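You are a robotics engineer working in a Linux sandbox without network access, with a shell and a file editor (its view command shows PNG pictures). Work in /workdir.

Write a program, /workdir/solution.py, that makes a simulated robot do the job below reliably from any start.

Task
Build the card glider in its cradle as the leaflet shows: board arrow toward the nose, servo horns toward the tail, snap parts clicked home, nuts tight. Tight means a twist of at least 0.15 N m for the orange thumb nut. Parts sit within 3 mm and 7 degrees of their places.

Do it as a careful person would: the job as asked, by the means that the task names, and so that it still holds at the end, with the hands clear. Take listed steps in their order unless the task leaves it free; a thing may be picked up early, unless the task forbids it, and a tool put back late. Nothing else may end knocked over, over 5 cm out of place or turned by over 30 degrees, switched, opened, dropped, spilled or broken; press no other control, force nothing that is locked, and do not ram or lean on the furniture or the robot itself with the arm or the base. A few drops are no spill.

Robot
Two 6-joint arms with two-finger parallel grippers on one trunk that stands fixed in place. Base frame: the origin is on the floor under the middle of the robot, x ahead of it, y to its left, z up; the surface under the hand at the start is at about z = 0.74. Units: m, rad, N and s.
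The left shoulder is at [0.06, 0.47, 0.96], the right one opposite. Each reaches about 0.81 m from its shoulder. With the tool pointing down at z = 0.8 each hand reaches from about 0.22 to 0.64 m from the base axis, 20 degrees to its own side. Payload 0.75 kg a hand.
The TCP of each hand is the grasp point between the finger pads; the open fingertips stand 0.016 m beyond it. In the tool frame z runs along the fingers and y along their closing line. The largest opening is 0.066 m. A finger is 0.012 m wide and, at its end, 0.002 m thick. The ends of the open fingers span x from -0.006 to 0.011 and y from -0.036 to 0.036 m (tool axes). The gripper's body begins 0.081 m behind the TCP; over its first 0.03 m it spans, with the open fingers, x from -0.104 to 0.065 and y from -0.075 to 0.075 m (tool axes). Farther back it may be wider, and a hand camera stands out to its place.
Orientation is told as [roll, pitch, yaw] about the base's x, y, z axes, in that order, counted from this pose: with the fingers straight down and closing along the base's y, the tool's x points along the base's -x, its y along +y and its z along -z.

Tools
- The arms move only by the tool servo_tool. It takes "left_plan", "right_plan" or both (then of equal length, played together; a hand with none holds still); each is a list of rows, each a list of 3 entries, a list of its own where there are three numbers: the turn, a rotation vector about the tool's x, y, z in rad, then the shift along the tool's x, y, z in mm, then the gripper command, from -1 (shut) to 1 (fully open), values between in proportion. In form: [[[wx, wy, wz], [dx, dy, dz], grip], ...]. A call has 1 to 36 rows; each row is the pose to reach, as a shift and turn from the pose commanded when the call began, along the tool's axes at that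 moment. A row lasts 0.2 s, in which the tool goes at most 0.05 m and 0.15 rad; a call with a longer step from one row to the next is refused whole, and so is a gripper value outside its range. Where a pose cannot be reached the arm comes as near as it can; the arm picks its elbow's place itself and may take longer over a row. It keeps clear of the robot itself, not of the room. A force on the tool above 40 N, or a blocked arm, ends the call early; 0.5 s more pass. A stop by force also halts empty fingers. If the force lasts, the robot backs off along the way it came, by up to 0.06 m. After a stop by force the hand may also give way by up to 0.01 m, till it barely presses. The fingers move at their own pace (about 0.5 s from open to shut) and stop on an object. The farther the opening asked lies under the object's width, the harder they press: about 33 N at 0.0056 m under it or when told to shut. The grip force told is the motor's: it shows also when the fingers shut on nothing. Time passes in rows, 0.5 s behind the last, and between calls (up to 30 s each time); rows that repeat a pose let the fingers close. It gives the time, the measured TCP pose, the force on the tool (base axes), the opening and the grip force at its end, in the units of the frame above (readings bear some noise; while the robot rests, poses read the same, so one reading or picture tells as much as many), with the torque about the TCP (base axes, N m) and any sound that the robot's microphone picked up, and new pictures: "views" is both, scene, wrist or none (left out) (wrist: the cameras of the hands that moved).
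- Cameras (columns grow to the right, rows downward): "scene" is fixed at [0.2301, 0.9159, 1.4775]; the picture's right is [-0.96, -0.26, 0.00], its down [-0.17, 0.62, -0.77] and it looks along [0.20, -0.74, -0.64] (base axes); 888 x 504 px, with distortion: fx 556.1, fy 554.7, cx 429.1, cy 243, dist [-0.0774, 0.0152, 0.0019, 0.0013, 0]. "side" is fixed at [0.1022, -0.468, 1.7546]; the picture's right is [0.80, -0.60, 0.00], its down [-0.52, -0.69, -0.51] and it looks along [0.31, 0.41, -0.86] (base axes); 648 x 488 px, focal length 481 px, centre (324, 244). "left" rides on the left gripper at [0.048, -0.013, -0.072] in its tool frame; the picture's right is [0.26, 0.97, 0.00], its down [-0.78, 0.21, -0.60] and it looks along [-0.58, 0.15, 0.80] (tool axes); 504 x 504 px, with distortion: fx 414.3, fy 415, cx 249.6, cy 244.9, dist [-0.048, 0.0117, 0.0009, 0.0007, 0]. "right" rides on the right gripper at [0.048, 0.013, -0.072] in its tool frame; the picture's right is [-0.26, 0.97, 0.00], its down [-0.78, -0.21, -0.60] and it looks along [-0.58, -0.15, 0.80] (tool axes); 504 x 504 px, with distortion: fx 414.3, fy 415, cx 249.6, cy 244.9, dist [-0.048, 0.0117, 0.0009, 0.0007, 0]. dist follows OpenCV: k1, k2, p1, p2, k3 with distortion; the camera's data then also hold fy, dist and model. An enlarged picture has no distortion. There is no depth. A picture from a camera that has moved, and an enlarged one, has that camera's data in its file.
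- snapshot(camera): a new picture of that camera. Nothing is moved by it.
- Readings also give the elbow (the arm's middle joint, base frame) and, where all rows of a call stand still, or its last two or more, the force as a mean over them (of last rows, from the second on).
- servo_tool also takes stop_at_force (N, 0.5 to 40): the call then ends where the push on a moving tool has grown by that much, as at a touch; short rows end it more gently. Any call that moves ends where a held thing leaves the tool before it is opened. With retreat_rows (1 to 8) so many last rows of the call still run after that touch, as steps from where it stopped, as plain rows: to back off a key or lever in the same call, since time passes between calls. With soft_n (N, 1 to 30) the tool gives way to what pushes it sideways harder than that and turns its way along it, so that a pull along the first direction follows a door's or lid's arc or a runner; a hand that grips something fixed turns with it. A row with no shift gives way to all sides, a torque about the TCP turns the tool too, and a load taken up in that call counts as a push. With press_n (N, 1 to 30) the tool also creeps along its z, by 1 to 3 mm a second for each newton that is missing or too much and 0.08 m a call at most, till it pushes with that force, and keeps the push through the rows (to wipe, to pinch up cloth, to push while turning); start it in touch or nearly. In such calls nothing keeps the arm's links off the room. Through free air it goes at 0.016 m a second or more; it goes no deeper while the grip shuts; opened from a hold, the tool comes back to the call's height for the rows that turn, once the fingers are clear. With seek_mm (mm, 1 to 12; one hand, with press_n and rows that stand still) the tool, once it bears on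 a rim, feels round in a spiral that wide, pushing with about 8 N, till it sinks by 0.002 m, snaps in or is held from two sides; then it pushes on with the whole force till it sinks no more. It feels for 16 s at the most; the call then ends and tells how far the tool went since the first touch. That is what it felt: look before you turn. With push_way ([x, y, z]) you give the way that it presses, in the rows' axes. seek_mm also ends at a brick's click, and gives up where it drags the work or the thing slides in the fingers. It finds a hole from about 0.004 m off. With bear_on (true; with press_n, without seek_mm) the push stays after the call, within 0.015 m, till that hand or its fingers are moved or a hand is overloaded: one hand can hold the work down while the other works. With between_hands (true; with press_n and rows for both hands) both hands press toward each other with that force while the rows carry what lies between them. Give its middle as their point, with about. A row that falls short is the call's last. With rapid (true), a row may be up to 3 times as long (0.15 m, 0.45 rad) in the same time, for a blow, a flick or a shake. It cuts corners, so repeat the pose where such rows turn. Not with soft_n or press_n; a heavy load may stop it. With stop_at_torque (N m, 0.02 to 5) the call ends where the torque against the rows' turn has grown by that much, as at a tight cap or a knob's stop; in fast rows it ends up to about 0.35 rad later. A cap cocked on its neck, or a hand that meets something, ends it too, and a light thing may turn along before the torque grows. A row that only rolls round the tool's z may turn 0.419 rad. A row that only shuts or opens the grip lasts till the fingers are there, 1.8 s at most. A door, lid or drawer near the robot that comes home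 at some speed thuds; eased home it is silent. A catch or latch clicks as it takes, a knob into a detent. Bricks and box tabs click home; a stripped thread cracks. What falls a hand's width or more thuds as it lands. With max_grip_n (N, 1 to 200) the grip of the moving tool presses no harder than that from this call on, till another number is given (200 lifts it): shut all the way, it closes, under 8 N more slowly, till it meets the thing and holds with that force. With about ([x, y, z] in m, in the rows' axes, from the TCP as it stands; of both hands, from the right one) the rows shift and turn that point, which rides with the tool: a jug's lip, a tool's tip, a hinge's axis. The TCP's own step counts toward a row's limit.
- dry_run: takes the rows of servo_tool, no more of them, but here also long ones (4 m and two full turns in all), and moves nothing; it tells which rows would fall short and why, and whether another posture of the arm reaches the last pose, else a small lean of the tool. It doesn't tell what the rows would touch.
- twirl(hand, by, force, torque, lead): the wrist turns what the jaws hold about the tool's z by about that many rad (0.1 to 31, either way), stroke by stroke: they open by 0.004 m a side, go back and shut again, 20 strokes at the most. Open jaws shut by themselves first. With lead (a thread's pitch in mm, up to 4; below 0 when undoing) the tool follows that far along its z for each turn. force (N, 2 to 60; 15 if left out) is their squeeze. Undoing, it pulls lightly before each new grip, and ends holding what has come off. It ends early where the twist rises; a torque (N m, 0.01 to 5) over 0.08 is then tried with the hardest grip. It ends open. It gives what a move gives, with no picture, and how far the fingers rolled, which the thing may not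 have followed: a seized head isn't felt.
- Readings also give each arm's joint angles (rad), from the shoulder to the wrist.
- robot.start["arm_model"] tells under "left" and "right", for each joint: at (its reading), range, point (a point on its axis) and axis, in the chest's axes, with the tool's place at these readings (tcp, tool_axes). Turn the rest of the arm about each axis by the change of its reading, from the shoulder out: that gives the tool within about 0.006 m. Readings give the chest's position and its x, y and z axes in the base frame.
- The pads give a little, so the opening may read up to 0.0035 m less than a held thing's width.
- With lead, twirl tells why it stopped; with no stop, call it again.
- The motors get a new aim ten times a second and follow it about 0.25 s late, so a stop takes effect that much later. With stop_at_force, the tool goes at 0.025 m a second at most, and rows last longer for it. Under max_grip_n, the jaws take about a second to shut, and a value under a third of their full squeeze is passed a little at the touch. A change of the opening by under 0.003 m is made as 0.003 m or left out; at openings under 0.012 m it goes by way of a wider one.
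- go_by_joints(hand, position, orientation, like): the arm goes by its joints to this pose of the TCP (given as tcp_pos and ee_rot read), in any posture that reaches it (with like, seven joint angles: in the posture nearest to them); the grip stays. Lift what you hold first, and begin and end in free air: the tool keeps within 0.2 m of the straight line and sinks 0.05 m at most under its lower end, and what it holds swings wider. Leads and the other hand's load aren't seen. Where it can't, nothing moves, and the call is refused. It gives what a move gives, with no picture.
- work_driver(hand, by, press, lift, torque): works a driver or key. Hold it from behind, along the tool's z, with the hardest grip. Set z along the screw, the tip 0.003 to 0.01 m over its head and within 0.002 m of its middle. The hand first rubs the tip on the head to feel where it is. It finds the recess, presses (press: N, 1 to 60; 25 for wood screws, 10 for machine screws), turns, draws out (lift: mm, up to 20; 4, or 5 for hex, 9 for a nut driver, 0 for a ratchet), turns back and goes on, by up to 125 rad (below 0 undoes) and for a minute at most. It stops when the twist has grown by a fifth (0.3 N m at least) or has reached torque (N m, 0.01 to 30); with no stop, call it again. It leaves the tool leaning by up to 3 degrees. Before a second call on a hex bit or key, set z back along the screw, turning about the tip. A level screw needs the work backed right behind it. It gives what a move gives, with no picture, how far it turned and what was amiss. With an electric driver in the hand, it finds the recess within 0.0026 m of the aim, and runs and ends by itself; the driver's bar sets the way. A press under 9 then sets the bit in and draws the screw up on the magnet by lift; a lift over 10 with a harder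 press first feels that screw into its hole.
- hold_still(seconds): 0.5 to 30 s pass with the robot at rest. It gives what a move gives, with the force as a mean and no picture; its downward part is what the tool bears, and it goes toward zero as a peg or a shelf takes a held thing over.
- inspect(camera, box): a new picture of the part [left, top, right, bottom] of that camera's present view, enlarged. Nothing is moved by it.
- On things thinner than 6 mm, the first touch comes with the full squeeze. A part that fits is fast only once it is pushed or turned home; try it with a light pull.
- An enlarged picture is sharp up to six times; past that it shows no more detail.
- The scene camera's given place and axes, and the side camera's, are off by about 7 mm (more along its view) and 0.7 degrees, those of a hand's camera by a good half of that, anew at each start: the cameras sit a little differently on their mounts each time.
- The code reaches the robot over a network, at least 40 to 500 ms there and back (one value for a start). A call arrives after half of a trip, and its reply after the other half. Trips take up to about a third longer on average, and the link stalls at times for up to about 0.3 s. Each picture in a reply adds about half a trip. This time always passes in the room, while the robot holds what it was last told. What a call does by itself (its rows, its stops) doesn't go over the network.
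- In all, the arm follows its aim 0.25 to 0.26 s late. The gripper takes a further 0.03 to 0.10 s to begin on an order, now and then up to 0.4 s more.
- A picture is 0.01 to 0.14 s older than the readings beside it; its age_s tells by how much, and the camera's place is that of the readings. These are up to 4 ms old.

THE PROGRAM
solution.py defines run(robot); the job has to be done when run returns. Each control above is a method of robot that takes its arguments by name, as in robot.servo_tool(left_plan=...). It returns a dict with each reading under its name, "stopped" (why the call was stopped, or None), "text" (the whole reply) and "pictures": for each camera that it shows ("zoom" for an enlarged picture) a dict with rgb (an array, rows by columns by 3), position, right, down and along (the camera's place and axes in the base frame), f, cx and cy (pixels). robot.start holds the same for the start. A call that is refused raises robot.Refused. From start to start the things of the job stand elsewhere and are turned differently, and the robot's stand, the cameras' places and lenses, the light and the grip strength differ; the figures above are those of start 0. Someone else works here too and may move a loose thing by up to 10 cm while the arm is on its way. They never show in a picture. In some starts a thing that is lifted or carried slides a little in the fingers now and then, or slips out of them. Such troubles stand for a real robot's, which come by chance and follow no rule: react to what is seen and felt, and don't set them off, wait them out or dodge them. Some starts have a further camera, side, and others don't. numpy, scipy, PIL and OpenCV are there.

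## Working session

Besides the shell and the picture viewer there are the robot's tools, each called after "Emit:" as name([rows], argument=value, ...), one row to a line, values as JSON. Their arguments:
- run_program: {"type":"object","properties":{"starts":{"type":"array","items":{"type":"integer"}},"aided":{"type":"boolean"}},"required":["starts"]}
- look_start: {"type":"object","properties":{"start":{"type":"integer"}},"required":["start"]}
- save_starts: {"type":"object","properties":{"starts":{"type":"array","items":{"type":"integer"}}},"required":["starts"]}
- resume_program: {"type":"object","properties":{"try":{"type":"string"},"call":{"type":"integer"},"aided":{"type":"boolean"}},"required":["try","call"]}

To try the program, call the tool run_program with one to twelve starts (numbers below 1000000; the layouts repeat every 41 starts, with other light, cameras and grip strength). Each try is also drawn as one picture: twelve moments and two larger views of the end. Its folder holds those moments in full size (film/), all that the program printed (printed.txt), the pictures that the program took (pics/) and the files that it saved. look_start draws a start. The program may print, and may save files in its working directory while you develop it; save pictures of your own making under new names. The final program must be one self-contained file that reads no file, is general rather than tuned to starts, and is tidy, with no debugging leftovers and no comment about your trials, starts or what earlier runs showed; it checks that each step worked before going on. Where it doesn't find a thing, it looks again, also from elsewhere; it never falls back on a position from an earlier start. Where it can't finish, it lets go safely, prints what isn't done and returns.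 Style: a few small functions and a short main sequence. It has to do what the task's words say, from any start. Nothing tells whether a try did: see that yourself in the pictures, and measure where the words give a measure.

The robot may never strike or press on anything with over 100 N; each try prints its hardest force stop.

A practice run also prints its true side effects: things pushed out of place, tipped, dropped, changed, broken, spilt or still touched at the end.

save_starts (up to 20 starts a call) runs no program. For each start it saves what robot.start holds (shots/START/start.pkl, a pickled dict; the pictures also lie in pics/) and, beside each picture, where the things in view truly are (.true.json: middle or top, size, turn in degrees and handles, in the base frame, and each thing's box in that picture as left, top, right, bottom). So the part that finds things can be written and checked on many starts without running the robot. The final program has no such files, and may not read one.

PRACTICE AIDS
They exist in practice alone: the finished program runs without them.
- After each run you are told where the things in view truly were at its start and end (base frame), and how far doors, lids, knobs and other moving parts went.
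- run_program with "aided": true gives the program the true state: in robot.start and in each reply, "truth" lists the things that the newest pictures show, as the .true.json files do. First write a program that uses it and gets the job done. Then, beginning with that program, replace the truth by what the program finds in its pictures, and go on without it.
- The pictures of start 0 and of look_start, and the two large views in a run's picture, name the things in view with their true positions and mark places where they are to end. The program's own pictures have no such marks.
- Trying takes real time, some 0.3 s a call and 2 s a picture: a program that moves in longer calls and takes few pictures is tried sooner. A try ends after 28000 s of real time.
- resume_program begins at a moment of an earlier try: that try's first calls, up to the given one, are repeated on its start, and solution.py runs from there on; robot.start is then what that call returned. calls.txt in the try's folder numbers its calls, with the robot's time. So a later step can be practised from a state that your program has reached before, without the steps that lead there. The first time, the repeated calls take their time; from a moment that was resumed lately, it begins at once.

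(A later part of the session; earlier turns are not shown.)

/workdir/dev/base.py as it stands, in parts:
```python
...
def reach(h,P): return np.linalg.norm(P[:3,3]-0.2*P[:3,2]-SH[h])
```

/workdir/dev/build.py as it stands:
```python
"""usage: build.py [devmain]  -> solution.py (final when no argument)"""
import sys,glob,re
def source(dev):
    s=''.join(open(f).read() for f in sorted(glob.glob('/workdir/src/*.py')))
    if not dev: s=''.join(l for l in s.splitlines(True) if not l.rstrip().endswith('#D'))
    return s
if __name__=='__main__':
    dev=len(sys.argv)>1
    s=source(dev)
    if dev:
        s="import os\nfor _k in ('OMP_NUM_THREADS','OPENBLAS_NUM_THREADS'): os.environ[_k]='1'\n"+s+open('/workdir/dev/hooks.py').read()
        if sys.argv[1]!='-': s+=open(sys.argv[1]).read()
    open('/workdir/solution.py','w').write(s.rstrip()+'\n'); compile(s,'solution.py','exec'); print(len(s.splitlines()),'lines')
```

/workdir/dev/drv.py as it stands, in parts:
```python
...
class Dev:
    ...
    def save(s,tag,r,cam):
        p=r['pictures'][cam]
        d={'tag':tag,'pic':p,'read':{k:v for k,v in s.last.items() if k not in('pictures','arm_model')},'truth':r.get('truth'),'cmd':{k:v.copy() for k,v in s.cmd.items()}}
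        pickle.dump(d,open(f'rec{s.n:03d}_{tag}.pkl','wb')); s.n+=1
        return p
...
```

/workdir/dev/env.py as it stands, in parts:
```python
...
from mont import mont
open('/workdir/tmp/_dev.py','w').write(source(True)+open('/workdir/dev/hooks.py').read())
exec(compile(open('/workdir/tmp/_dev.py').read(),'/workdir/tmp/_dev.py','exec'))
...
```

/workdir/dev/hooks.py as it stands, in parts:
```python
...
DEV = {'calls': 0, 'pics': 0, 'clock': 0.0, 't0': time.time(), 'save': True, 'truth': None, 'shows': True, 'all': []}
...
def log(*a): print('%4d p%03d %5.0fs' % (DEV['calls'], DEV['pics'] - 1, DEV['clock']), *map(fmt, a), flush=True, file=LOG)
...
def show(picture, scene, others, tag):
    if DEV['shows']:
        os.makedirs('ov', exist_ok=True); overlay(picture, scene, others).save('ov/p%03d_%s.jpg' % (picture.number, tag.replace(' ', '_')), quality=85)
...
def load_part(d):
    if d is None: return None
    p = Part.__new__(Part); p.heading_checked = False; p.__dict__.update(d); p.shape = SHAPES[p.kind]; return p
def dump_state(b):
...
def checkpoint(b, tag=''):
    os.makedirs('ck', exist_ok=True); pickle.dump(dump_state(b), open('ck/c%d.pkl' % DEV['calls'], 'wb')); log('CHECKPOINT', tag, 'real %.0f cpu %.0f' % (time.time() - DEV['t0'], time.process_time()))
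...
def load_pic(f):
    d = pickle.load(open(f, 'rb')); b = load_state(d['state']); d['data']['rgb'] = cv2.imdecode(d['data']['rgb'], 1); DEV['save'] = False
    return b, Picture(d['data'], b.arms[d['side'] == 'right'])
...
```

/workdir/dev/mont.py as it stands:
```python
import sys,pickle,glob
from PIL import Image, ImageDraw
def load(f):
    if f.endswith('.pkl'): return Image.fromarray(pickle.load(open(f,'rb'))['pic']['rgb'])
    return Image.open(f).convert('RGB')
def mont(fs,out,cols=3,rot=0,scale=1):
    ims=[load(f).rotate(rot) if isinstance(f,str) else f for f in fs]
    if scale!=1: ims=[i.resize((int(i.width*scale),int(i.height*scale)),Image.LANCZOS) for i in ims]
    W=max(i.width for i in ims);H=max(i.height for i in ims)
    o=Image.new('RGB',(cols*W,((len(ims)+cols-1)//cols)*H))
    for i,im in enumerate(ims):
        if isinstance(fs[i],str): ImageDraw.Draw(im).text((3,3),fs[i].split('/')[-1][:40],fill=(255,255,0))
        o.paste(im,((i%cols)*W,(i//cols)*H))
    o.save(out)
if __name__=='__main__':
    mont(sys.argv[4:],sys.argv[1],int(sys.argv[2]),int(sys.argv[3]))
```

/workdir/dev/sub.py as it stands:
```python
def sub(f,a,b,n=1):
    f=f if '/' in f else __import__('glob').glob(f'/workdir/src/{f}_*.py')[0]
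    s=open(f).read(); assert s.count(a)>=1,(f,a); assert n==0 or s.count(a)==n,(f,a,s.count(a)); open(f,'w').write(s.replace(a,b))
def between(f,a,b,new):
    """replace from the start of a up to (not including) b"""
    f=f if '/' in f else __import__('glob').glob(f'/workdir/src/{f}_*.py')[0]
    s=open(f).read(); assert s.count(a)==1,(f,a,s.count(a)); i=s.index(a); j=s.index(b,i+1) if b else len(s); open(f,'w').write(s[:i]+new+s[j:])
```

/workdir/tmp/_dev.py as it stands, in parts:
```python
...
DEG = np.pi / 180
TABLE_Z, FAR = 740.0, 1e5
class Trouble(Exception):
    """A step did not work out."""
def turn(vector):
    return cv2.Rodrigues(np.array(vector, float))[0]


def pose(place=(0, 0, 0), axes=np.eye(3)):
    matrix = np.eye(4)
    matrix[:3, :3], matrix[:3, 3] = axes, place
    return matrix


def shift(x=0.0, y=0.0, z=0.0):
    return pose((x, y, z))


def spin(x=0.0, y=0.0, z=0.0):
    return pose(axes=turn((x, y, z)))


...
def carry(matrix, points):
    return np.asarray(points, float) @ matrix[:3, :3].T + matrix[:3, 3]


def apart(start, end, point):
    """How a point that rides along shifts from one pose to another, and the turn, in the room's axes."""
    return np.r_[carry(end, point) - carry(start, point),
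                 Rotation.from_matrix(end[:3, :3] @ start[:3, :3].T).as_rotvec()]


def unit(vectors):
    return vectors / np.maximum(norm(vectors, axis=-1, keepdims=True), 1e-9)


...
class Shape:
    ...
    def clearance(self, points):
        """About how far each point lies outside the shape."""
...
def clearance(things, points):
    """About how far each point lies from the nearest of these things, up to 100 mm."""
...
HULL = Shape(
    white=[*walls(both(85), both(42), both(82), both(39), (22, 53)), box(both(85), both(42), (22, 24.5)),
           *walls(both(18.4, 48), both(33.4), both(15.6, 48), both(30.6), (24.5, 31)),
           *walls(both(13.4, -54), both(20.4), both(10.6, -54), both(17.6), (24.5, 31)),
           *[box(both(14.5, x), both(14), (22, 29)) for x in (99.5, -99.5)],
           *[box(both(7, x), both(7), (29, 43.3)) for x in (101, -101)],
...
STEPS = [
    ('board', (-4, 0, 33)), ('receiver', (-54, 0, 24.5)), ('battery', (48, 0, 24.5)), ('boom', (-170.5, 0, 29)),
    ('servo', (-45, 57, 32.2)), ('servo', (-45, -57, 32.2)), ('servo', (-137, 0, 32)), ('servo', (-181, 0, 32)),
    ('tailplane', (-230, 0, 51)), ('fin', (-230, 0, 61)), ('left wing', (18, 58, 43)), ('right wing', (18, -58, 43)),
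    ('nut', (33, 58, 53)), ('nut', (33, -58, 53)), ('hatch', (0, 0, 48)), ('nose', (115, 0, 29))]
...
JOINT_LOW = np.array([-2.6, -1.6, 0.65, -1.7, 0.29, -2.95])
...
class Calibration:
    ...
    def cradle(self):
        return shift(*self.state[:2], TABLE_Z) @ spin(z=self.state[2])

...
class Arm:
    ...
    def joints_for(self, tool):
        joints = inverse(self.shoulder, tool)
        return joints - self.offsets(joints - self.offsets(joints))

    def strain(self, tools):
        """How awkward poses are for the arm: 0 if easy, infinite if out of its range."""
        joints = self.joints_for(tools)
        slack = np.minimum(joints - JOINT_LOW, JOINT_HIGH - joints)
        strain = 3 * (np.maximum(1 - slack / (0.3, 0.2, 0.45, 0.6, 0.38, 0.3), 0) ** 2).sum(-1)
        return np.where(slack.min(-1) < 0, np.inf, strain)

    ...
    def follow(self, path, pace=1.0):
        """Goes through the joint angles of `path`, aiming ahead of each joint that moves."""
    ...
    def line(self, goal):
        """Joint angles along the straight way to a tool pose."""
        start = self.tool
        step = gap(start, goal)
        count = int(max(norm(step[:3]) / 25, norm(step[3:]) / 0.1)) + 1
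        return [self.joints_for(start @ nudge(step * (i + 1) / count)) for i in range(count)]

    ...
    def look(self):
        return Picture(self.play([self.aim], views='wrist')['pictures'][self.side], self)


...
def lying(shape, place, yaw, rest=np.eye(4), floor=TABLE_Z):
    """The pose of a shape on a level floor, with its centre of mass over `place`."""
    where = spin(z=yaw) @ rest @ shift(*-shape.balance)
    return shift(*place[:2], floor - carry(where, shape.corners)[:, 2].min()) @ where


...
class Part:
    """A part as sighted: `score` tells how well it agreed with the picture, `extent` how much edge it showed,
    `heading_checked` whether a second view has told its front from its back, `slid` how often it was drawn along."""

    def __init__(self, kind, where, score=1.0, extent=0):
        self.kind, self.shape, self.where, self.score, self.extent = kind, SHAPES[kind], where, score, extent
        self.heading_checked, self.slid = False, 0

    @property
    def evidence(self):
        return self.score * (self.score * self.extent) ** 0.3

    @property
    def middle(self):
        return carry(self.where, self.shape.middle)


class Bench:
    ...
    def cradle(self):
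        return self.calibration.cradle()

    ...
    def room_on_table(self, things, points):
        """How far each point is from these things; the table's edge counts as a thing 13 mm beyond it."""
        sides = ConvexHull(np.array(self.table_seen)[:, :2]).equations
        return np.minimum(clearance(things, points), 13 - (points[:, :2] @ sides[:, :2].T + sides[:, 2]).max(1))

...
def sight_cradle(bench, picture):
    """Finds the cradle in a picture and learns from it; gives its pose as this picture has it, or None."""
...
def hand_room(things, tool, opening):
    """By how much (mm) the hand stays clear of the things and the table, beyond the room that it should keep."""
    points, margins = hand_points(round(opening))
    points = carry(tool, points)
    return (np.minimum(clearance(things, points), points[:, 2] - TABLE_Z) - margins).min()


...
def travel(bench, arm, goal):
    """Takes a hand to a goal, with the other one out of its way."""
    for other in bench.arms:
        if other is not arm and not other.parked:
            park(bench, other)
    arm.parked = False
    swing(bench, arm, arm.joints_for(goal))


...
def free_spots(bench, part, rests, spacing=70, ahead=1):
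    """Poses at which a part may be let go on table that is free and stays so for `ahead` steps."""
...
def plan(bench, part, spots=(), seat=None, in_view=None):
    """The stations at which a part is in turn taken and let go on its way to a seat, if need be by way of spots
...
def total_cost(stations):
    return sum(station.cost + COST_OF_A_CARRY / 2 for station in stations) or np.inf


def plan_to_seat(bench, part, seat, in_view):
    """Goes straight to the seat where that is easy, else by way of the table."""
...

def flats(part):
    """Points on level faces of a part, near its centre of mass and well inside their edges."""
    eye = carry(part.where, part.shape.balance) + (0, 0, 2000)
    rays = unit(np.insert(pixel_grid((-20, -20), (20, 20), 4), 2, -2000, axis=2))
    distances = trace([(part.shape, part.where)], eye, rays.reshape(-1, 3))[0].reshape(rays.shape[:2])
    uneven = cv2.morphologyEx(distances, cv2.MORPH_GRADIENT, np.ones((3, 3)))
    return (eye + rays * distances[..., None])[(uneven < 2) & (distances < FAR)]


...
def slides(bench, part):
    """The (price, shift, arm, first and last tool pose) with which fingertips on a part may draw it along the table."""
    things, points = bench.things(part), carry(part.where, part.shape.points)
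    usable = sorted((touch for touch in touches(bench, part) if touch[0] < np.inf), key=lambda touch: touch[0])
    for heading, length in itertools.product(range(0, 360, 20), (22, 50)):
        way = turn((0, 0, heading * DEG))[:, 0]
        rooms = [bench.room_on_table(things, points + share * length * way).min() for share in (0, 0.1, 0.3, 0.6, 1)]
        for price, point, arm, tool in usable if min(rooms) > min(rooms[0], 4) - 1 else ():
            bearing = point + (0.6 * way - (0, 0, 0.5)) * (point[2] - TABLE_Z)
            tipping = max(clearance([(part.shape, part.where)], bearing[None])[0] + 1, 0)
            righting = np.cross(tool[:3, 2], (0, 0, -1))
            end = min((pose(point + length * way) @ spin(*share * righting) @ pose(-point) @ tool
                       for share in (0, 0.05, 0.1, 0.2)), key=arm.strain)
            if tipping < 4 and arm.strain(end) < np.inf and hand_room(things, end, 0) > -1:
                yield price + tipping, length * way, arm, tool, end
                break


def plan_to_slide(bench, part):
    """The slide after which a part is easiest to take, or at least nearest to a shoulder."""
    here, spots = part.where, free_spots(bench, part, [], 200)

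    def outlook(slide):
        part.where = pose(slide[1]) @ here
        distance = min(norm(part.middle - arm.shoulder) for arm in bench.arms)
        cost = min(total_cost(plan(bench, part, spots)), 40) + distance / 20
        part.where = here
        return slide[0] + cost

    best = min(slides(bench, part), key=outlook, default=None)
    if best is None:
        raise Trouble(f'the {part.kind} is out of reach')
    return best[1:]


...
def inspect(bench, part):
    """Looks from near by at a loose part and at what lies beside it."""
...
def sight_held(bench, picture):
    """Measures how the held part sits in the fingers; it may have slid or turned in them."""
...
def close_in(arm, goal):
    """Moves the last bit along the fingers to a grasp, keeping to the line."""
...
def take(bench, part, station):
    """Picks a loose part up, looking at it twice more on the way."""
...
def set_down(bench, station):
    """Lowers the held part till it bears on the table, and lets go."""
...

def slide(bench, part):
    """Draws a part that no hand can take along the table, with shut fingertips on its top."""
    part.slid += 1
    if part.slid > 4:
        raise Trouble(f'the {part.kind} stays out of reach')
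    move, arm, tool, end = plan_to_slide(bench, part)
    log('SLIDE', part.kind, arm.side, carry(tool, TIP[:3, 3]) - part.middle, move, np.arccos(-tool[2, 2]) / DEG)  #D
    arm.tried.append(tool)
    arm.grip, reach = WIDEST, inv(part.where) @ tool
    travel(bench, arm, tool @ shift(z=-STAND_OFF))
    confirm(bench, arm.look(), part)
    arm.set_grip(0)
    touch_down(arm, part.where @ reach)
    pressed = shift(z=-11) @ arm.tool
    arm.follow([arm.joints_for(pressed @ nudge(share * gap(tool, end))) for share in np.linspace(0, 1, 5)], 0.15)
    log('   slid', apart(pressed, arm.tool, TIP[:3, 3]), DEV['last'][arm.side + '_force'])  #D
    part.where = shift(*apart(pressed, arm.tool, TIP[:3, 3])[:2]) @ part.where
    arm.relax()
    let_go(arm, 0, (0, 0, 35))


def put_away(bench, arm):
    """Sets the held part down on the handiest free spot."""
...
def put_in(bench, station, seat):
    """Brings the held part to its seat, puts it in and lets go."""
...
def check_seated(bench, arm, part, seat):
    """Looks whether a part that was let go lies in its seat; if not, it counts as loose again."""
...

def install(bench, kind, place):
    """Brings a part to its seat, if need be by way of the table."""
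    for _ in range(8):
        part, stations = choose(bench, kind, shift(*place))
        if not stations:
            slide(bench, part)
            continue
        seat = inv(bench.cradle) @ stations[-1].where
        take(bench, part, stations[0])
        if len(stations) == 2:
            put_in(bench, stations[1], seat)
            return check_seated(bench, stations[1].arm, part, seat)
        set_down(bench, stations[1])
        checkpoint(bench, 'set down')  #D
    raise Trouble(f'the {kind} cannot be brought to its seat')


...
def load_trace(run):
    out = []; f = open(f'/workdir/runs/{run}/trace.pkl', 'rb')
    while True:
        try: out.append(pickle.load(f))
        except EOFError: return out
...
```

```bash
cd /workdir; grep -E "PLAN|SLIDE|TROUBLE|slid " runs/025_start13/log.txt | cut -c1-200 | grep -B2 -A4 SLIDE; cat > tmp/t64.py <<'E'
from env import *
for r in sorted(glob.glob('/workdir/runs/02[5689]_*')+glob.glob('/workdir/runs/030_*')):
    if r.endswith('start7'): continue
    tr=load_trace(os.path.basename(r))
    low=[(t['call'],t['side'][0],round(float(t['aims'][:,2].min()),2)) for t in tr if t['aims'][:,2].min()<0.58]
    if low: print(os.path.basename(r),len(low),min(low,key=lambda x:x[2]))
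E
timeout 300 dev/py tmp/t64.py
```

```text
 105 p032   280s PLAN receiver | left w20 o34 c0.0 lean 0 at [251. 166.] | left w20 o23 c0.5 lean 0 at [421.  66.]
 136 p039   350s PLAN battery
 136 p039   350s SLIDE battery right [ 2.51  2.9  14.21] [  8.68 -49.24   0.  ] 40.00
 139 p040   387s TROUBLE the battery is not where it was
 145 p042   403s PLAN battery
 145 p042   403s SLIDE battery right [ 2.97  2.42 14.22] [  8.68 -49.24   0.  ] 40.00
 158 p043   454s    slid [8.51 -41.49 8.07 | -1.49 2.09 0.33] [20.6, 15.1, -4.6]
 163 p044   461s PLAN battery | right w60 o66 c1.8 lean 36 at [606. -73.] | right w60 o66 c1.1 lean 38 at [ 610. -440.] | right w30 o44 c0.0 lean 8 at [ 610. -440.] | right w30 o39 c0.4 lean 8 at [420
 188 p048   510s PLAN battery | right w30 o44 c0.0 lean 8 at [ 612. -439.] | right w30 o39 c0.4 lean 8 at [420. -36.]
 220 p055   578s PLAN boom | left w22 o36 c0.3 lean 7 at [271. 325.] | left w22 o36 c7.4 lean 49 at [377. 383.] | left w28 o42 c0.0 lean nan at [370. 379.] | left w28 o42 c0.3 lean 0 at [419. 182.]
025_start8 3 (201, 'r', 0.19)
026_start16 1 (1172, 'r', 0.58)
029_start108 1 (258, 'l', 0.55)
```

```bash
cd /workdir; dev/py - <<'E'
from sub import *
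sub('07','''    """Takes a hand to a goal, with the other one out of its way."""
''','''    """Takes a hand to a goal, with the other one out of its way."""
    if arm.joints_for(goal)[2] < JOINT_LOW[2] - 0.15:
        raise Trouble(f'the {arm.side} arm does not reach so far')
''')
between('08','def flats(part):','def flats_END' if 0 else '    """Points on level faces',
'''# ---------------------------------------------------------------- choosing how to bring a part within reach

STICK_GAP = 8


def has_way(bench, things, points, move):
    """Whether these points can make a move along the table and come no closer to things than is safe."""
    rooms = [bench.room_on_table(things, points + share * move).min() for share in (0, 0.1, 0.3, 0.6, 1)]
    return min(rooms) > min(rooms[0], 4) - 1


def outlook(bench, part, spots, move):
    """The price of taking a part to one of these spots after a move; if there is no way, nearer counts as better."""
    here, part.where = part.where, pose(move) @ part.where
    cost, distance = total_cost(plan(bench, part, spots)), min(norm(part.middle - arm.shoulder) for arm in bench.arms)
    part.where = here
    return min(cost, 40) + distance / 20


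def shoves(bench, part, stick):
    """The (move of the part, first pose of the stick) with which a stick's end may push a part along the table."""
    things, points = bench.things(part, stick), carry(part.where, part.shape.points)

    def room(start, move):
        return min(clearance(things, carry(start, stick.shape.points) + share * move).min() for share in (0, 0.6, 1.2))

    for heading, length in itertools.product(range(0, 360, 15), (45, 70)):
        lane = shift(*part.middle[:2], TABLE_Z + 5) @ spin(z=heading * DEG)
        move, behind = -length * lane[:3, 0], carry(inv(lane), points)[:, 0].max() + STICK_GAP + stick.shape.half[0]
        starts = [lane @ shift(behind, aside) for aside in (0, 4, -4, 8, -8)]
        start = next((start for start in starts if room(start, move) > 5), None)
        if start is not None and has_way(bench, things, points, move):
            yield move, start


def plan_to_shove(bench, part, stick):
    """The best move that a stick can give a part, and the stick's stations up to where the push begins."""
    worth = partial(outlook, bench, part, free_spots(bench, part, [], 200))
    things, at_rest = bench.things(part, stick), worth(np.zeros(3))
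    for price, move, start in sorted(((worth(move), move, start) for move, start in shoves(bench, part, stick)),
                                     key=lambda shove: shove[0])[:8]:
        stations = plan_to_seat(bench, stick, start, part.middle) if price < at_rest - 1 else []
        if stations:
            arm, end = stations[-1].arm, pose(1.2 * move) @ stations[-1].tool
            if arm.strain(end) < np.inf and hand_room(things, end, stations[-1].opening) > 0:
                return move, stations
    return None, []


def flats(part):
''')
sub('08','''        rooms = [bench.room_on_table(things, points + share * length * way).min() for share in (0, 0.1, 0.3, 0.6, 1)]
        for price, point, arm, tool in usable if min(rooms) > min(rooms[0], 4) - 1 else ():
''','''        for price, point, arm, tool in usable if has_way(bench, things, points, length * way) else ():
''')
between('08','''    here, spots = part.where, free_spots(bench, part, [], 200)''','''    if best is None:''',
'''    worth = partial(outlook, bench, part, free_spots(bench, part, [], 200))
    best = min(slides(bench, part), key=lambda slide: slide[0] + worth(slide[1]), default=None)
''')
sub('09','''    """Draws a part that no hand can take along the table, with shut fingertips on its top."""
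    part.slid += 1
    if part.slid > 4:
        raise Trouble(f'the {part.kind} stays out of reach')
    move, arm, tool, end = plan_to_slide(bench, part)
''','''    """Draws a part along the table, with shut fingertips on its top."""
    move, arm, tool, end = plan_to_slide(bench, part)
''')
sub('09','''def slide(bench, part):''','''def fetch(bench, part, stations):
    """Takes a part over the next stage of its way; tells whether it is now held for its last station."""
    take(bench, part, stations[0])
    if len(stations) > 2:
        set_down(bench, stations[1])
    return len(stations) == 2


def shove(bench, part, station, move):
    """Pushes a part along the table with the end of the held stick, and puts the stick down again."""
    arm, start = station.arm, station.where @ inv(station.arm.in_hand)
    travel(bench, arm, shift(z=45) @ start)
    picture = arm.look()
    sight_cradle(bench, picture)
    sight_held(bench, picture)
    start, end = (pose(way) @ station.where @ inv(arm.in_hand) for way in ((0, 0, 0), move + STICK_GAP * unit(move)))
    close_in(arm, start)
    arm.follow(arm.line(end), 0.12)
    log('   shoved', apart(end, arm.tool, carry(arm.in_hand, (-84.5, 0, 0))), DEV['last'][arm.side + '_force'])  #D
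    show(arm.look(), [], [], 'shoved')  #D
    part.where = pose(move) @ part.where
    arm.follow(arm.line(pose((0, 0, 45) - 15 * unit(move)) @ arm.tool), 0.4)
    put_away(bench, arm)


def slide(bench, part):''')
sub('11','''def install(bench, kind, place):''','''def bring_near(bench, part):
    """Moves a part that no hand can take: with the boom as a stick while that is free, else with the fingertips."""
    part.moves += 1
    if part.moves > 5:
        raise Trouble(f'the {part.kind} stays out of reach')
    for stick in [other for other in bench.loose if other.kind == 'boom' and other is not part]:
        inspect(bench, stick)
        move, stations = plan_to_shove(bench, part, stick)
        log('SHOVE', part.kind, move, *['| %s w%d o%d c%.1f at %s' % (s.arm.side, s.grasp.width, s.opening, s.cost, s.where[:2, 3].round()) for s in stations])  #D
        if stations:
            if fetch(bench, stick, stations):
                shove(bench, part, stations[1], move)
            return
    slide(bench, part)


def install(bench, kind, place):''')
between('11','''            slide(bench, part)
            continue''','''    raise Trouble(f'the {kind} cannot be brought''','''            bring_near(bench, part)
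            continue
        seat = inv(bench.cradle) @ stations[-1].where
        if fetch(bench, part, stations):
            put_in(bench, stations[1], seat)
            return check_seated(bench, stations[1].arm, part, seat)
        checkpoint(bench, 'set down')  #D
''')
sub('06','''`slid` how often it was drawn along."""''','''`moves` how often it was out of reach."""''')
sub('06',"self.heading_checked, self.slid = False, 0","self.heading_checked, self.moves = False, 0")
sub('/workdir/dev/hooks.py',"p.heading_checked = False;","p.heading_checked = False; p.moves = 0;")
E
cat > tmp/t65.py <<'E'
from env import *
import time
for f in ['027_start7/rec/p030','027_start7/rec/p033','027_start7/rec/p057','025_start13/rec/p042']:
    b,_=load_pic(f'/workdir/runs/{f}.pkl'); p=[q for q in b.loose if q.kind==('battery' if '13' in f[:12] else 'receiver')][0]; stick=[q for q in b.loose if q.kind=='boom'][0]
    t=time.time(); print(f,p.middle,stick.middle,stick.where[2,2])
    worth=partial(outlook,b,p,free_spots(b,p,[],200))
    for m,s in shoves(b,p,stick): print('   ',m,s[:3,3],round(worth(m),1))
    t=time.time(); move,st=plan_to_shove(b,p,stick)
    print(move,[(s.arm.side,round(float(s.cost),1),s.where[:2,3].round(),s.tool[:3,3].round(),s.tool[:3,2]) for s in st],time.time()-t)
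E
timeout 550 dev/py tmp/t65.py
```

```text
027_start7/rec/p030 [619.74  13.61 750.16] [461.34 486.88 762.23] 0.9999291155719218
None [] 4.378410339355469
027_start7/rec/p033 [627.46  17.52 750.17] [461.34 486.88 762.23] 0.9999291155719218
    [-11.65 -43.47  -0.  ] [659.87 123.02 745.  ] 53.2
    [ -0. -45.  -0.] [631.46 128.69 745.  ] 55.1
None [] 8.686206102371216
027_start7/rec/p057 [622.34  30.46 749.68] [461.34 486.88 762.23] 0.9999291155719218
    [ -0. -45.  -0.] [630.34 136.07 745.  ] 56.4
    [ -0. -70.  -0.] [630.34 136.07 745.  ] 52.7
None [] 8.792205810546875
025_start13/rec/p042 [603.38 -27.94 751.96] [292.9  332.84 750.56] 0.002904374726140695
    [22.5  38.97 -0.  ] [ 543.28 -132.03  745.  ] 51.9
    [11.65 43.47 -0.  ] [ 571.24 -147.87  745.  ] 49.8
    [18.12 67.61 -0.  ] [ 571.24 -147.87  745.  ] 48.8
    [ 0. 45. -0.] [ 603.38 -153.91  745.  ] 48.1
    [ 0. 70. -0.] [ 603.38 -153.91  745.  ] 46.4
[ 0. 70. -0.] [('left', 0.4, array([271., 333.]), array([282., 282., 771.]), array([ 0.  ,  0.14, -0.99])), ('left', 7.4, array([374., 534.]), array([422., 552., 771.]), array([-0.49,  0.58, -0.65])), ('left', 0.0, array([371., 540.]), array([431., 575., 764.]), array([ 0., -0., -1.])), ('left', 0.6, array([270., 219.]), array([270., 150., 764.]), array([-0., -0., -1.])), ('right', 1.0, array([270., 219.]), array([270., 150., 767.]), array([ 0.  ,  0.5 , -0.87])), ('right', 2.2, array([ 603., -154.]), array([ 603., -224.,  772.]), array([ 0.  ,  0.5 , -0.87]))] 9.62876582145691
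```

```bash
cd /workdir; cat > tmp/t66.py <<'E'
from env import *
import time
from PIL import ImageDraw
ims=[]
for f in ['027_start7/rec/p030','027_start7/rec/p033','027_start7/rec/p057']:
    b,_=load_pic(f'/workdir/runs/{f}.pkl'); p=[q for q in b.loose if q.kind=='receiver'][0]; stick=[q for q in b.loose if q.kind=='boom'][0]
    print(f,p.middle,b.calibration.state[:3],b.leaflet[:3,3],[(q.kind,q.middle.round()) for q in b.loose if norm(q.middle-p.middle)<200])
    things, points = b.things(p, stick), carry(p.where, p.shape.points)
    for heading in range(50,121,10):
        lane = shift(*p.middle[:2], TABLE_Z + 5) @ spin(z=heading * DEG); move=-45*lane[:3,0]; behind=carry(inv(lane), points)[:, 0].max() + STICK_GAP + stick.shape.half[0]
        print('  ',heading,'part',np.array([b.room_on_table(things, points + share * move).min() for share in (0, 0.1, 0.3, 0.6, 1,1.5)]),'stick',np.array([min(clearance(things, carry(lane@shift(behind,a), stick.shape.points) + share * move).min() for share in (0, 0.6, 1.2)) for a in (0,4,-4,8,-8)]))
    for m,s in shoves(b,p,stick):
        st=plan_to_seat(b,stick,s,p.middle); print(m,[(x.arm.side,round(float(x.cost),1),x.tool[:3,3].round(),x.tool[:3,2]) for x in st])
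        if st: end=pose(1.2*m)@st[-1].tool; print(st[-1].arm.strain(end),hand_room(things,end,st[-1].opening))
    im=Image.new('RGB',(800,800),'white'); d=ImageDraw.Draw(im)
    for sh,w in b.things()[1:]:
        for so in sh.solids:
            q=carry(w,so)[:,:2]
            try: q=q[ConvexHull(q).vertices]
            except: continue
            d.polygon([(400-2*(y-50),400-2*(x-620)) for x,y in q],outline='black')
    ims.append(im)
o=Image.new('RGB',(1600,800)); o.paste(ims[0],(0,0)); o.paste(ims[1],(800,0)); o.save('/workdir/tmp/a.png')
E
timeout 550 dev/py tmp/t66.py
```

```text
027_start7/rec/p030 [619.74  13.61 750.16] [459.25  51.54  -1.58] [732.91  54.81 735.93] [('receiver', array([620.,  14., 750.])), ('nose', array([603., -70., 752.]))]
   50 part [ 0.48  0.59 -0.1   1.88  4.32 -0.42] stick [-1.03 -3.48 -0.86 -6.58 -1.06]
   60 part [ 0.48  1.23  1.85  4.53  0.69 -7.96] stick [-1.87 -3.47  1.62 -6.86  4.11]
   70 part [ 0.48  1.95  3.99  6.46 -2.24 -8.96] stick [-2.52 -4.29  1.26 -6.84  5.  ]
   80 part [  0.48   2.71   6.28   7.61  -1.46 -10.14] stick [-1.77 -4.14  1.16 -7.45  5.  ]
   90 part [  0.48   3.49   6.71   9.71   0.47 -10.2 ] stick [-3.   -5.49  0.61 -6.58  4.61]
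   100 part [  0.48   3.76   6.54  13.61   4.07 -10.25] stick [-7.38 -7.69 -4.15 -7.83 -0.22]
   110 part [ 0.48  3.64  8.22 16.02  9.12 -4.8 ] stick [-7.42 -7.05 -7.27 -7.27 -6.26]
   120 part [ 0.48  3.3  10.34 17.25 15.61  6.06] stick [-7.81 -7.8  -7.03 -7.07 -7.26]
027_start7/rec/p033 [627.46  17.52 750.17] [459.17  51.47  -1.58] [732.91  54.81 735.93] [('receiver', array([627.,  18., 750.])), ('nose', array([603., -71., 752.]))]
   50 part [ 7.14  5.46  2.05 -1.08 10.54 -2.15] stick [-1.21 -1.2  -0.69 -3.13 -1.28]
   60 part [ 7.14  6.11  3.37  1.57  7.28 -6.84] stick [ 3.08 -0.41  1.18 -3.91 -0.71]
   70 part [ 7.14  6.83  5.05  3.61  5.49 -9.2 ] stick [ 3.54  1.59  5.32 -2.19  9.1 ]
   80 part [  7.14   7.59   7.33   7.52   4.74 -10.23] stick [ 4.66  0.71  7.97 -3.   10.7 ]
   90 part [  7.14   8.37   9.67  11.69   6.84 -10.24] stick [ 4.39  0.39  8.17 -3.   12.12]
   100 part [ 7.14  9.15 11.41 15.75 10.21 -6.45] stick [-0.29 -3.52  3.47 -6.71  5.  ]
   110 part [ 7.14  9.11 13.1  19.07 14.77  3.49] stick [-4.93 -7.27 -2.52 -7.42  1.22]
   120 part [ 7.14  9.45 15.22 22.14 20.45 14.53] stick [-7.25 -7.04 -7.75 -7.8  -4.31]
[-11.65 -43.47  -0.  ] []
[ -0. -45.  -0.] [('left', 4.4, array([454., 410., 762.]), array([ 0.33,  0.55, -0.77])), ('left', 15.4, array([631., 206., 767.]), array([-0.  , -0.61, -0.79]))]
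inf 12.48838759578025
027_start7/rec/p057 [622.34  30.46 749.68] [458.6   51.63  -1.58] [732.91  54.81 735.93] [('nose', array([605., -89., 752.])), ('receiver', array([622.,  30., 750.]))]
   50 part [-2.36 -5.2  -7.38 -6.53  5.88 23.27] stick [-7.44 -6.5  -5.16 -6.1  -2.06]
   60 part [-2.36 -4.56 -6.57 -4.39 10.23 22.87] stick [-3.8  -7.29 -0.72 -7.04  1.23]
   70 part [-2.36 -3.84 -4.51 -3.55 13.45 19.21] stick [-3.14 -5.02  0.64 -7.53  4.42]
   80 part [-2.36 -3.08 -2.61 -2.4  15.37 18.38] stick [-1.18 -3.76  2.77 -7.24  5.  ]
   90 part [-2.36 -2.3  -1.43 -0.67 15.94 19.86] stick [-0.28 -3.    3.72 -6.22  7.61]
   100 part [-2.36 -1.52 -0.89  4.02 15.15 22.99] stick [-3.   -5.32 -0.21 -7.81  3.72]
   110 part [-2.36 -1.46  1.37  7.36 14.94 30.1 ] stick [-5.33 -7.29 -3.   -7.68 -0.6 ]
   120 part [-2.36 -1.46  2.3  10.4  20.81 33.53] stick [-7.68 -7.18 -6.16 -7.11 -3.  ]
[ -0. -45.  -0.] [('left', 1.2, array([459., 415., 766.]), array([ 0.03,  0.61, -0.79])), ('left', 12.3, array([630., 208., 771.]), array([-0.  , -0.61, -0.79]))]
inf 12.48838759578025
[ -0. -70.  -0.] [('left', 1.2, array([459., 415., 766.]), array([ 0.03,  0.61, -0.79])), ('left', 12.3, array([630., 208., 771.]), array([-0.  , -0.61, -0.79]))]
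inf 12.48838759578025
```

View /workdir/tmp/a.png

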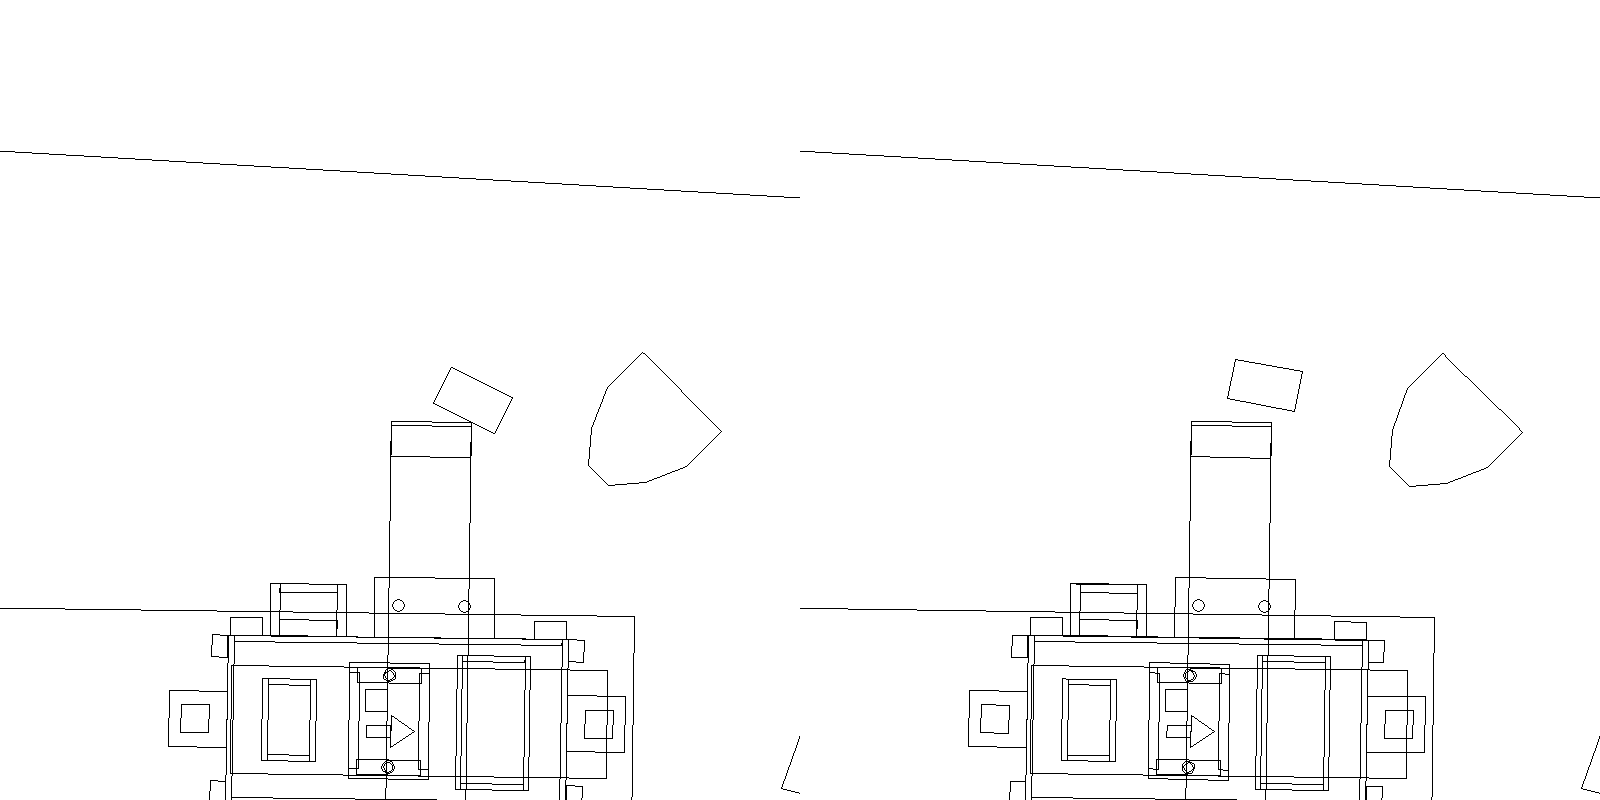

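```bash
cd /workdir; dev/py - <<'E'
from sub import *
between('08','def shoves(bench, part, stick):','def flats(part):','''def stick_poses(bench, part, stick, move):
    """The poses, upright or rolled, from which a stick has room to give a part this move with its tail end."""
    things, lane = bench.things(part, stick), shift(*part.middle[:2]) @ spin(z=np.arctan2(-move[1], -move[0]))
    behind = carry(inv(lane) @ part.where, part.shape.corners)[:, 0].max() + STICK_GAP
    for roll in (0, 25, -25):
        hovering = lying(stick.shape, (0, 0), 0, spin(x=roll * DEG), TABLE_Z + 4)
        for aside in (0, 4, -4, 8, -8, 12, -12):
            start = lane @ shift(behind - carry(hovering, stick.shape.corners)[:, 0].min(), aside) @ hovering
            points = carry(start, stick.shape.points)
            if all(clearance(things, points + share * move).min() > 4 for share in (0, 0.6, 1.2)):
                yield start
                break


def plan_to_shove(bench, part, stick):
    """The best move that a stick can give a part, and the stick's stations up to where the push begins."""
    worth = partial(outlook, bench, part, free_spots(bench, part, [], 200))
    things, points = bench.things(part, stick), carry(part.where, part.shape.points)
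    moves = [turn((0, 0, heading * DEG))[:, 0] * length for heading in range(0, 360, 15) for length in (45, 70)]
    offers = [(worth(move), move) for move in moves
              if has_way(bench, things, points, move) and list(stick_poses(bench, part, stick, move))]
    at_rest = worth(np.zeros(3))
    for price, move in sorted(offers, key=lambda offer: offer[0])[:5]:
        ways = [plan_to_seat(bench, stick, start, part.middle) for start in stick_poses(bench, part, stick, move)]
        for stations in sorted(filter(None, ways), key=total_cost) if price < at_rest - 1 else ():
            arm, end = stations[-1].arm, pose(1.2 * move) @ stations[-1].tool
            if arm.strain(end) < np.inf and hand_room(things, end, stations[-1].opening) > 0:
                return move, stations
    return None, []


''')
E
cat > tmp/t65.py <<'E'
from env import *
import time
for f in ['027_start7/rec/p030','027_start7/rec/p033','027_start7/rec/p057','025_start13/rec/p042']:
    b,_=load_pic(f'/workdir/runs/{f}.pkl'); p=[q for q in b.loose if q.kind==('battery' if '13' in f[:12] else 'receiver')][0]; stick=[q for q in b.loose if q.kind=='boom'][0]
    t=time.time(); print(f,p.middle,stick.middle,stick.where[2,2])
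    t=time.time(); move,st=plan_to_shove(b,p,stick)
    print(move,[(s.arm.side,round(float(s.cost),1),s.where[:2,3].round(),s.tool[:3,3].round(),s.tool[:3,2]) for s in st],time.time()-t)
    if st:
        print('   end joints',st[-1].arm.joints_for(pose(1.2*move)@st[-1].tool),'up',st[-1].where[:3,2])
        p.where=pose(move)@p.where
        place=dict(STEPS)[p.kind]; st=plan_to_seat(b,p,b.cradle@shift(*place),carry(b.cradle,HULL.middle))
        print('   then',[(s.arm.side,s.grasp.width,round(float(s.cost),1),s.where[:2,3].round(),s.tool[:3,3].round(),s.tool[:3,2]) for s in st])
E
timeout 550 dev/py tmp/t65.py
```

```text
027_start7/rec/p030 [619.74  13.61 750.16] [461.34 486.88 762.23] 0.9999291155719218
[ -0. -45.   0.] [('left', 0.0, array([462., 487.]), array([459., 423., 765.]), array([ 0.02,  0.13, -0.99])), ('left', 2.5, array([636., 126.]), array([626., 190., 773.]), array([ 0.42, -0.13, -0.9 ]))] 21.168437004089355
   end joints [-0.57  1.05  0.87  0.21  0.81  0.95] up [-0.42  0.    0.91]
   then [('right', 20, 8.3, array([620., -31.]), array([615., -35., 767.]), array([ 0.43,  0.46, -0.78])), ('right', 20, 3.6, array([270.,  20.]), array([273.,  15., 767.]), array([-0.3 ,  0.53, -0.79])), ('left', 34, 0.0, array([270.,  20.]), array([273.,  22., 764.]), array([ 0.,  0., -1.])), ('left', 34, 0.1, array([460., 106.]), array([460., 102., 789.]), array([-0., -0., -1.]))]
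027_start7/rec/p033 [627.46  17.52 750.17] [461.34 486.88 762.23] 0.9999291155719218
[ -0. -45.   0.] [('left', 0.0, array([462., 487.]), array([459., 423., 765.]), array([ 0.02,  0.13, -0.99])), ('left', 2.5, array([636., 129.]), array([626., 193., 773.]), array([ 0.42, -0.13, -0.9 ]))] 16.22526741027832
   end joints [-0.57  1.04  0.89  0.21  0.8   0.95] up [-0.42  0.    0.91]
   then [('right', 20, 9.2, array([627., -28.]), array([620., -44., 769.]), array([ 0.4 ,  0.48, -0.78])), ('right', 20, 3.2, array([270.,  20.]), array([279.,   4., 769.]), array([-0.3 ,  0.53, -0.79])), ('left', 34, 0.0, array([270.,  20.]), array([267.,  18., 764.]), array([-0., -0., -1.])), ('left', 34, 0.1, array([460., 105.]), array([460., 102., 789.]), array([-0., -0., -1.]))]
027_start7/rec/p057 [622.34  30.46 749.68] [461.34 486.88 762.23] 0.9999291155719218
[ -0. -70.   0.] [('left', 0.0, array([462., 487.]), array([459., 423., 765.]), array([ 0.02,  0.13, -0.99])), ('left', 2.5, array([635., 136.]), array([624., 200., 773.]), array([ 0.42, -0.13, -0.9 ]))] 13.336752653121948
   end joints [-0.6   1.11  0.76  0.22  0.87  0.92] up [-0.42  0.    0.91]
   then [('right', 34, 7.6, array([622., -40.]), array([616., -49., 762.]), array([ 0.39,  0.49, -0.78])), ('right', 34, 1.9, array([ 390., -100.]), array([ 390., -111.,  762.]), array([ 0.  ,  0.61, -0.79])), ('left', 34, 4.2, array([ 390., -100.]), array([390., -92., 764.]), array([-0.  , -0.38, -0.92])), ('left', 34, 1.7, array([459., 106.]), array([459., 114., 789.]), array([-0.01, -0.38, -0.92]))]
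025_start13/rec/p042 [603.38 -27.94 751.96] [292.9  332.84 750.56] 0.002904374726140695
[ 0. 70.  0.] [('left', 0.4, array([271., 333.]), array([282., 282., 771.]), array([ 0.  ,  0.14, -0.99])), ('left', 7.4, array([374., 534.]), array([422., 552., 771.]), array([-0.49,  0.58, -0.65])), ('left', 0.0, array([371., 540.]), array([431., 575., 764.]), array([ 0., -0., -1.])), ('left', 0.6, array([270., 219.]), array([270., 150., 764.]), array([-0., -0., -1.])), ('right', 1.0, array([270., 219.]), array([270., 150., 767.]), array([ 0.  ,  0.5 , -0.87])), ('right', 2.2, array([ 603., -154.]), array([ 603., -224.,  771.]), array([ 0.  ,  0.5 , -0.87]))] 39.67579674720764
   end joints [ 0.39  1.17  0.65  0.55  1.21 -1.38] up [0. 0. 1.]
   then [('left', 30, 7.2, array([603.,  42.]), array([599.,  45., 768.]), array([ 0.34, -0.41, -0.85])), ('left', 30, 3.0, array([421., -36.]), array([417., -36., 792.]), array([ 0.5 ,  0.  , -0.87]))]
```

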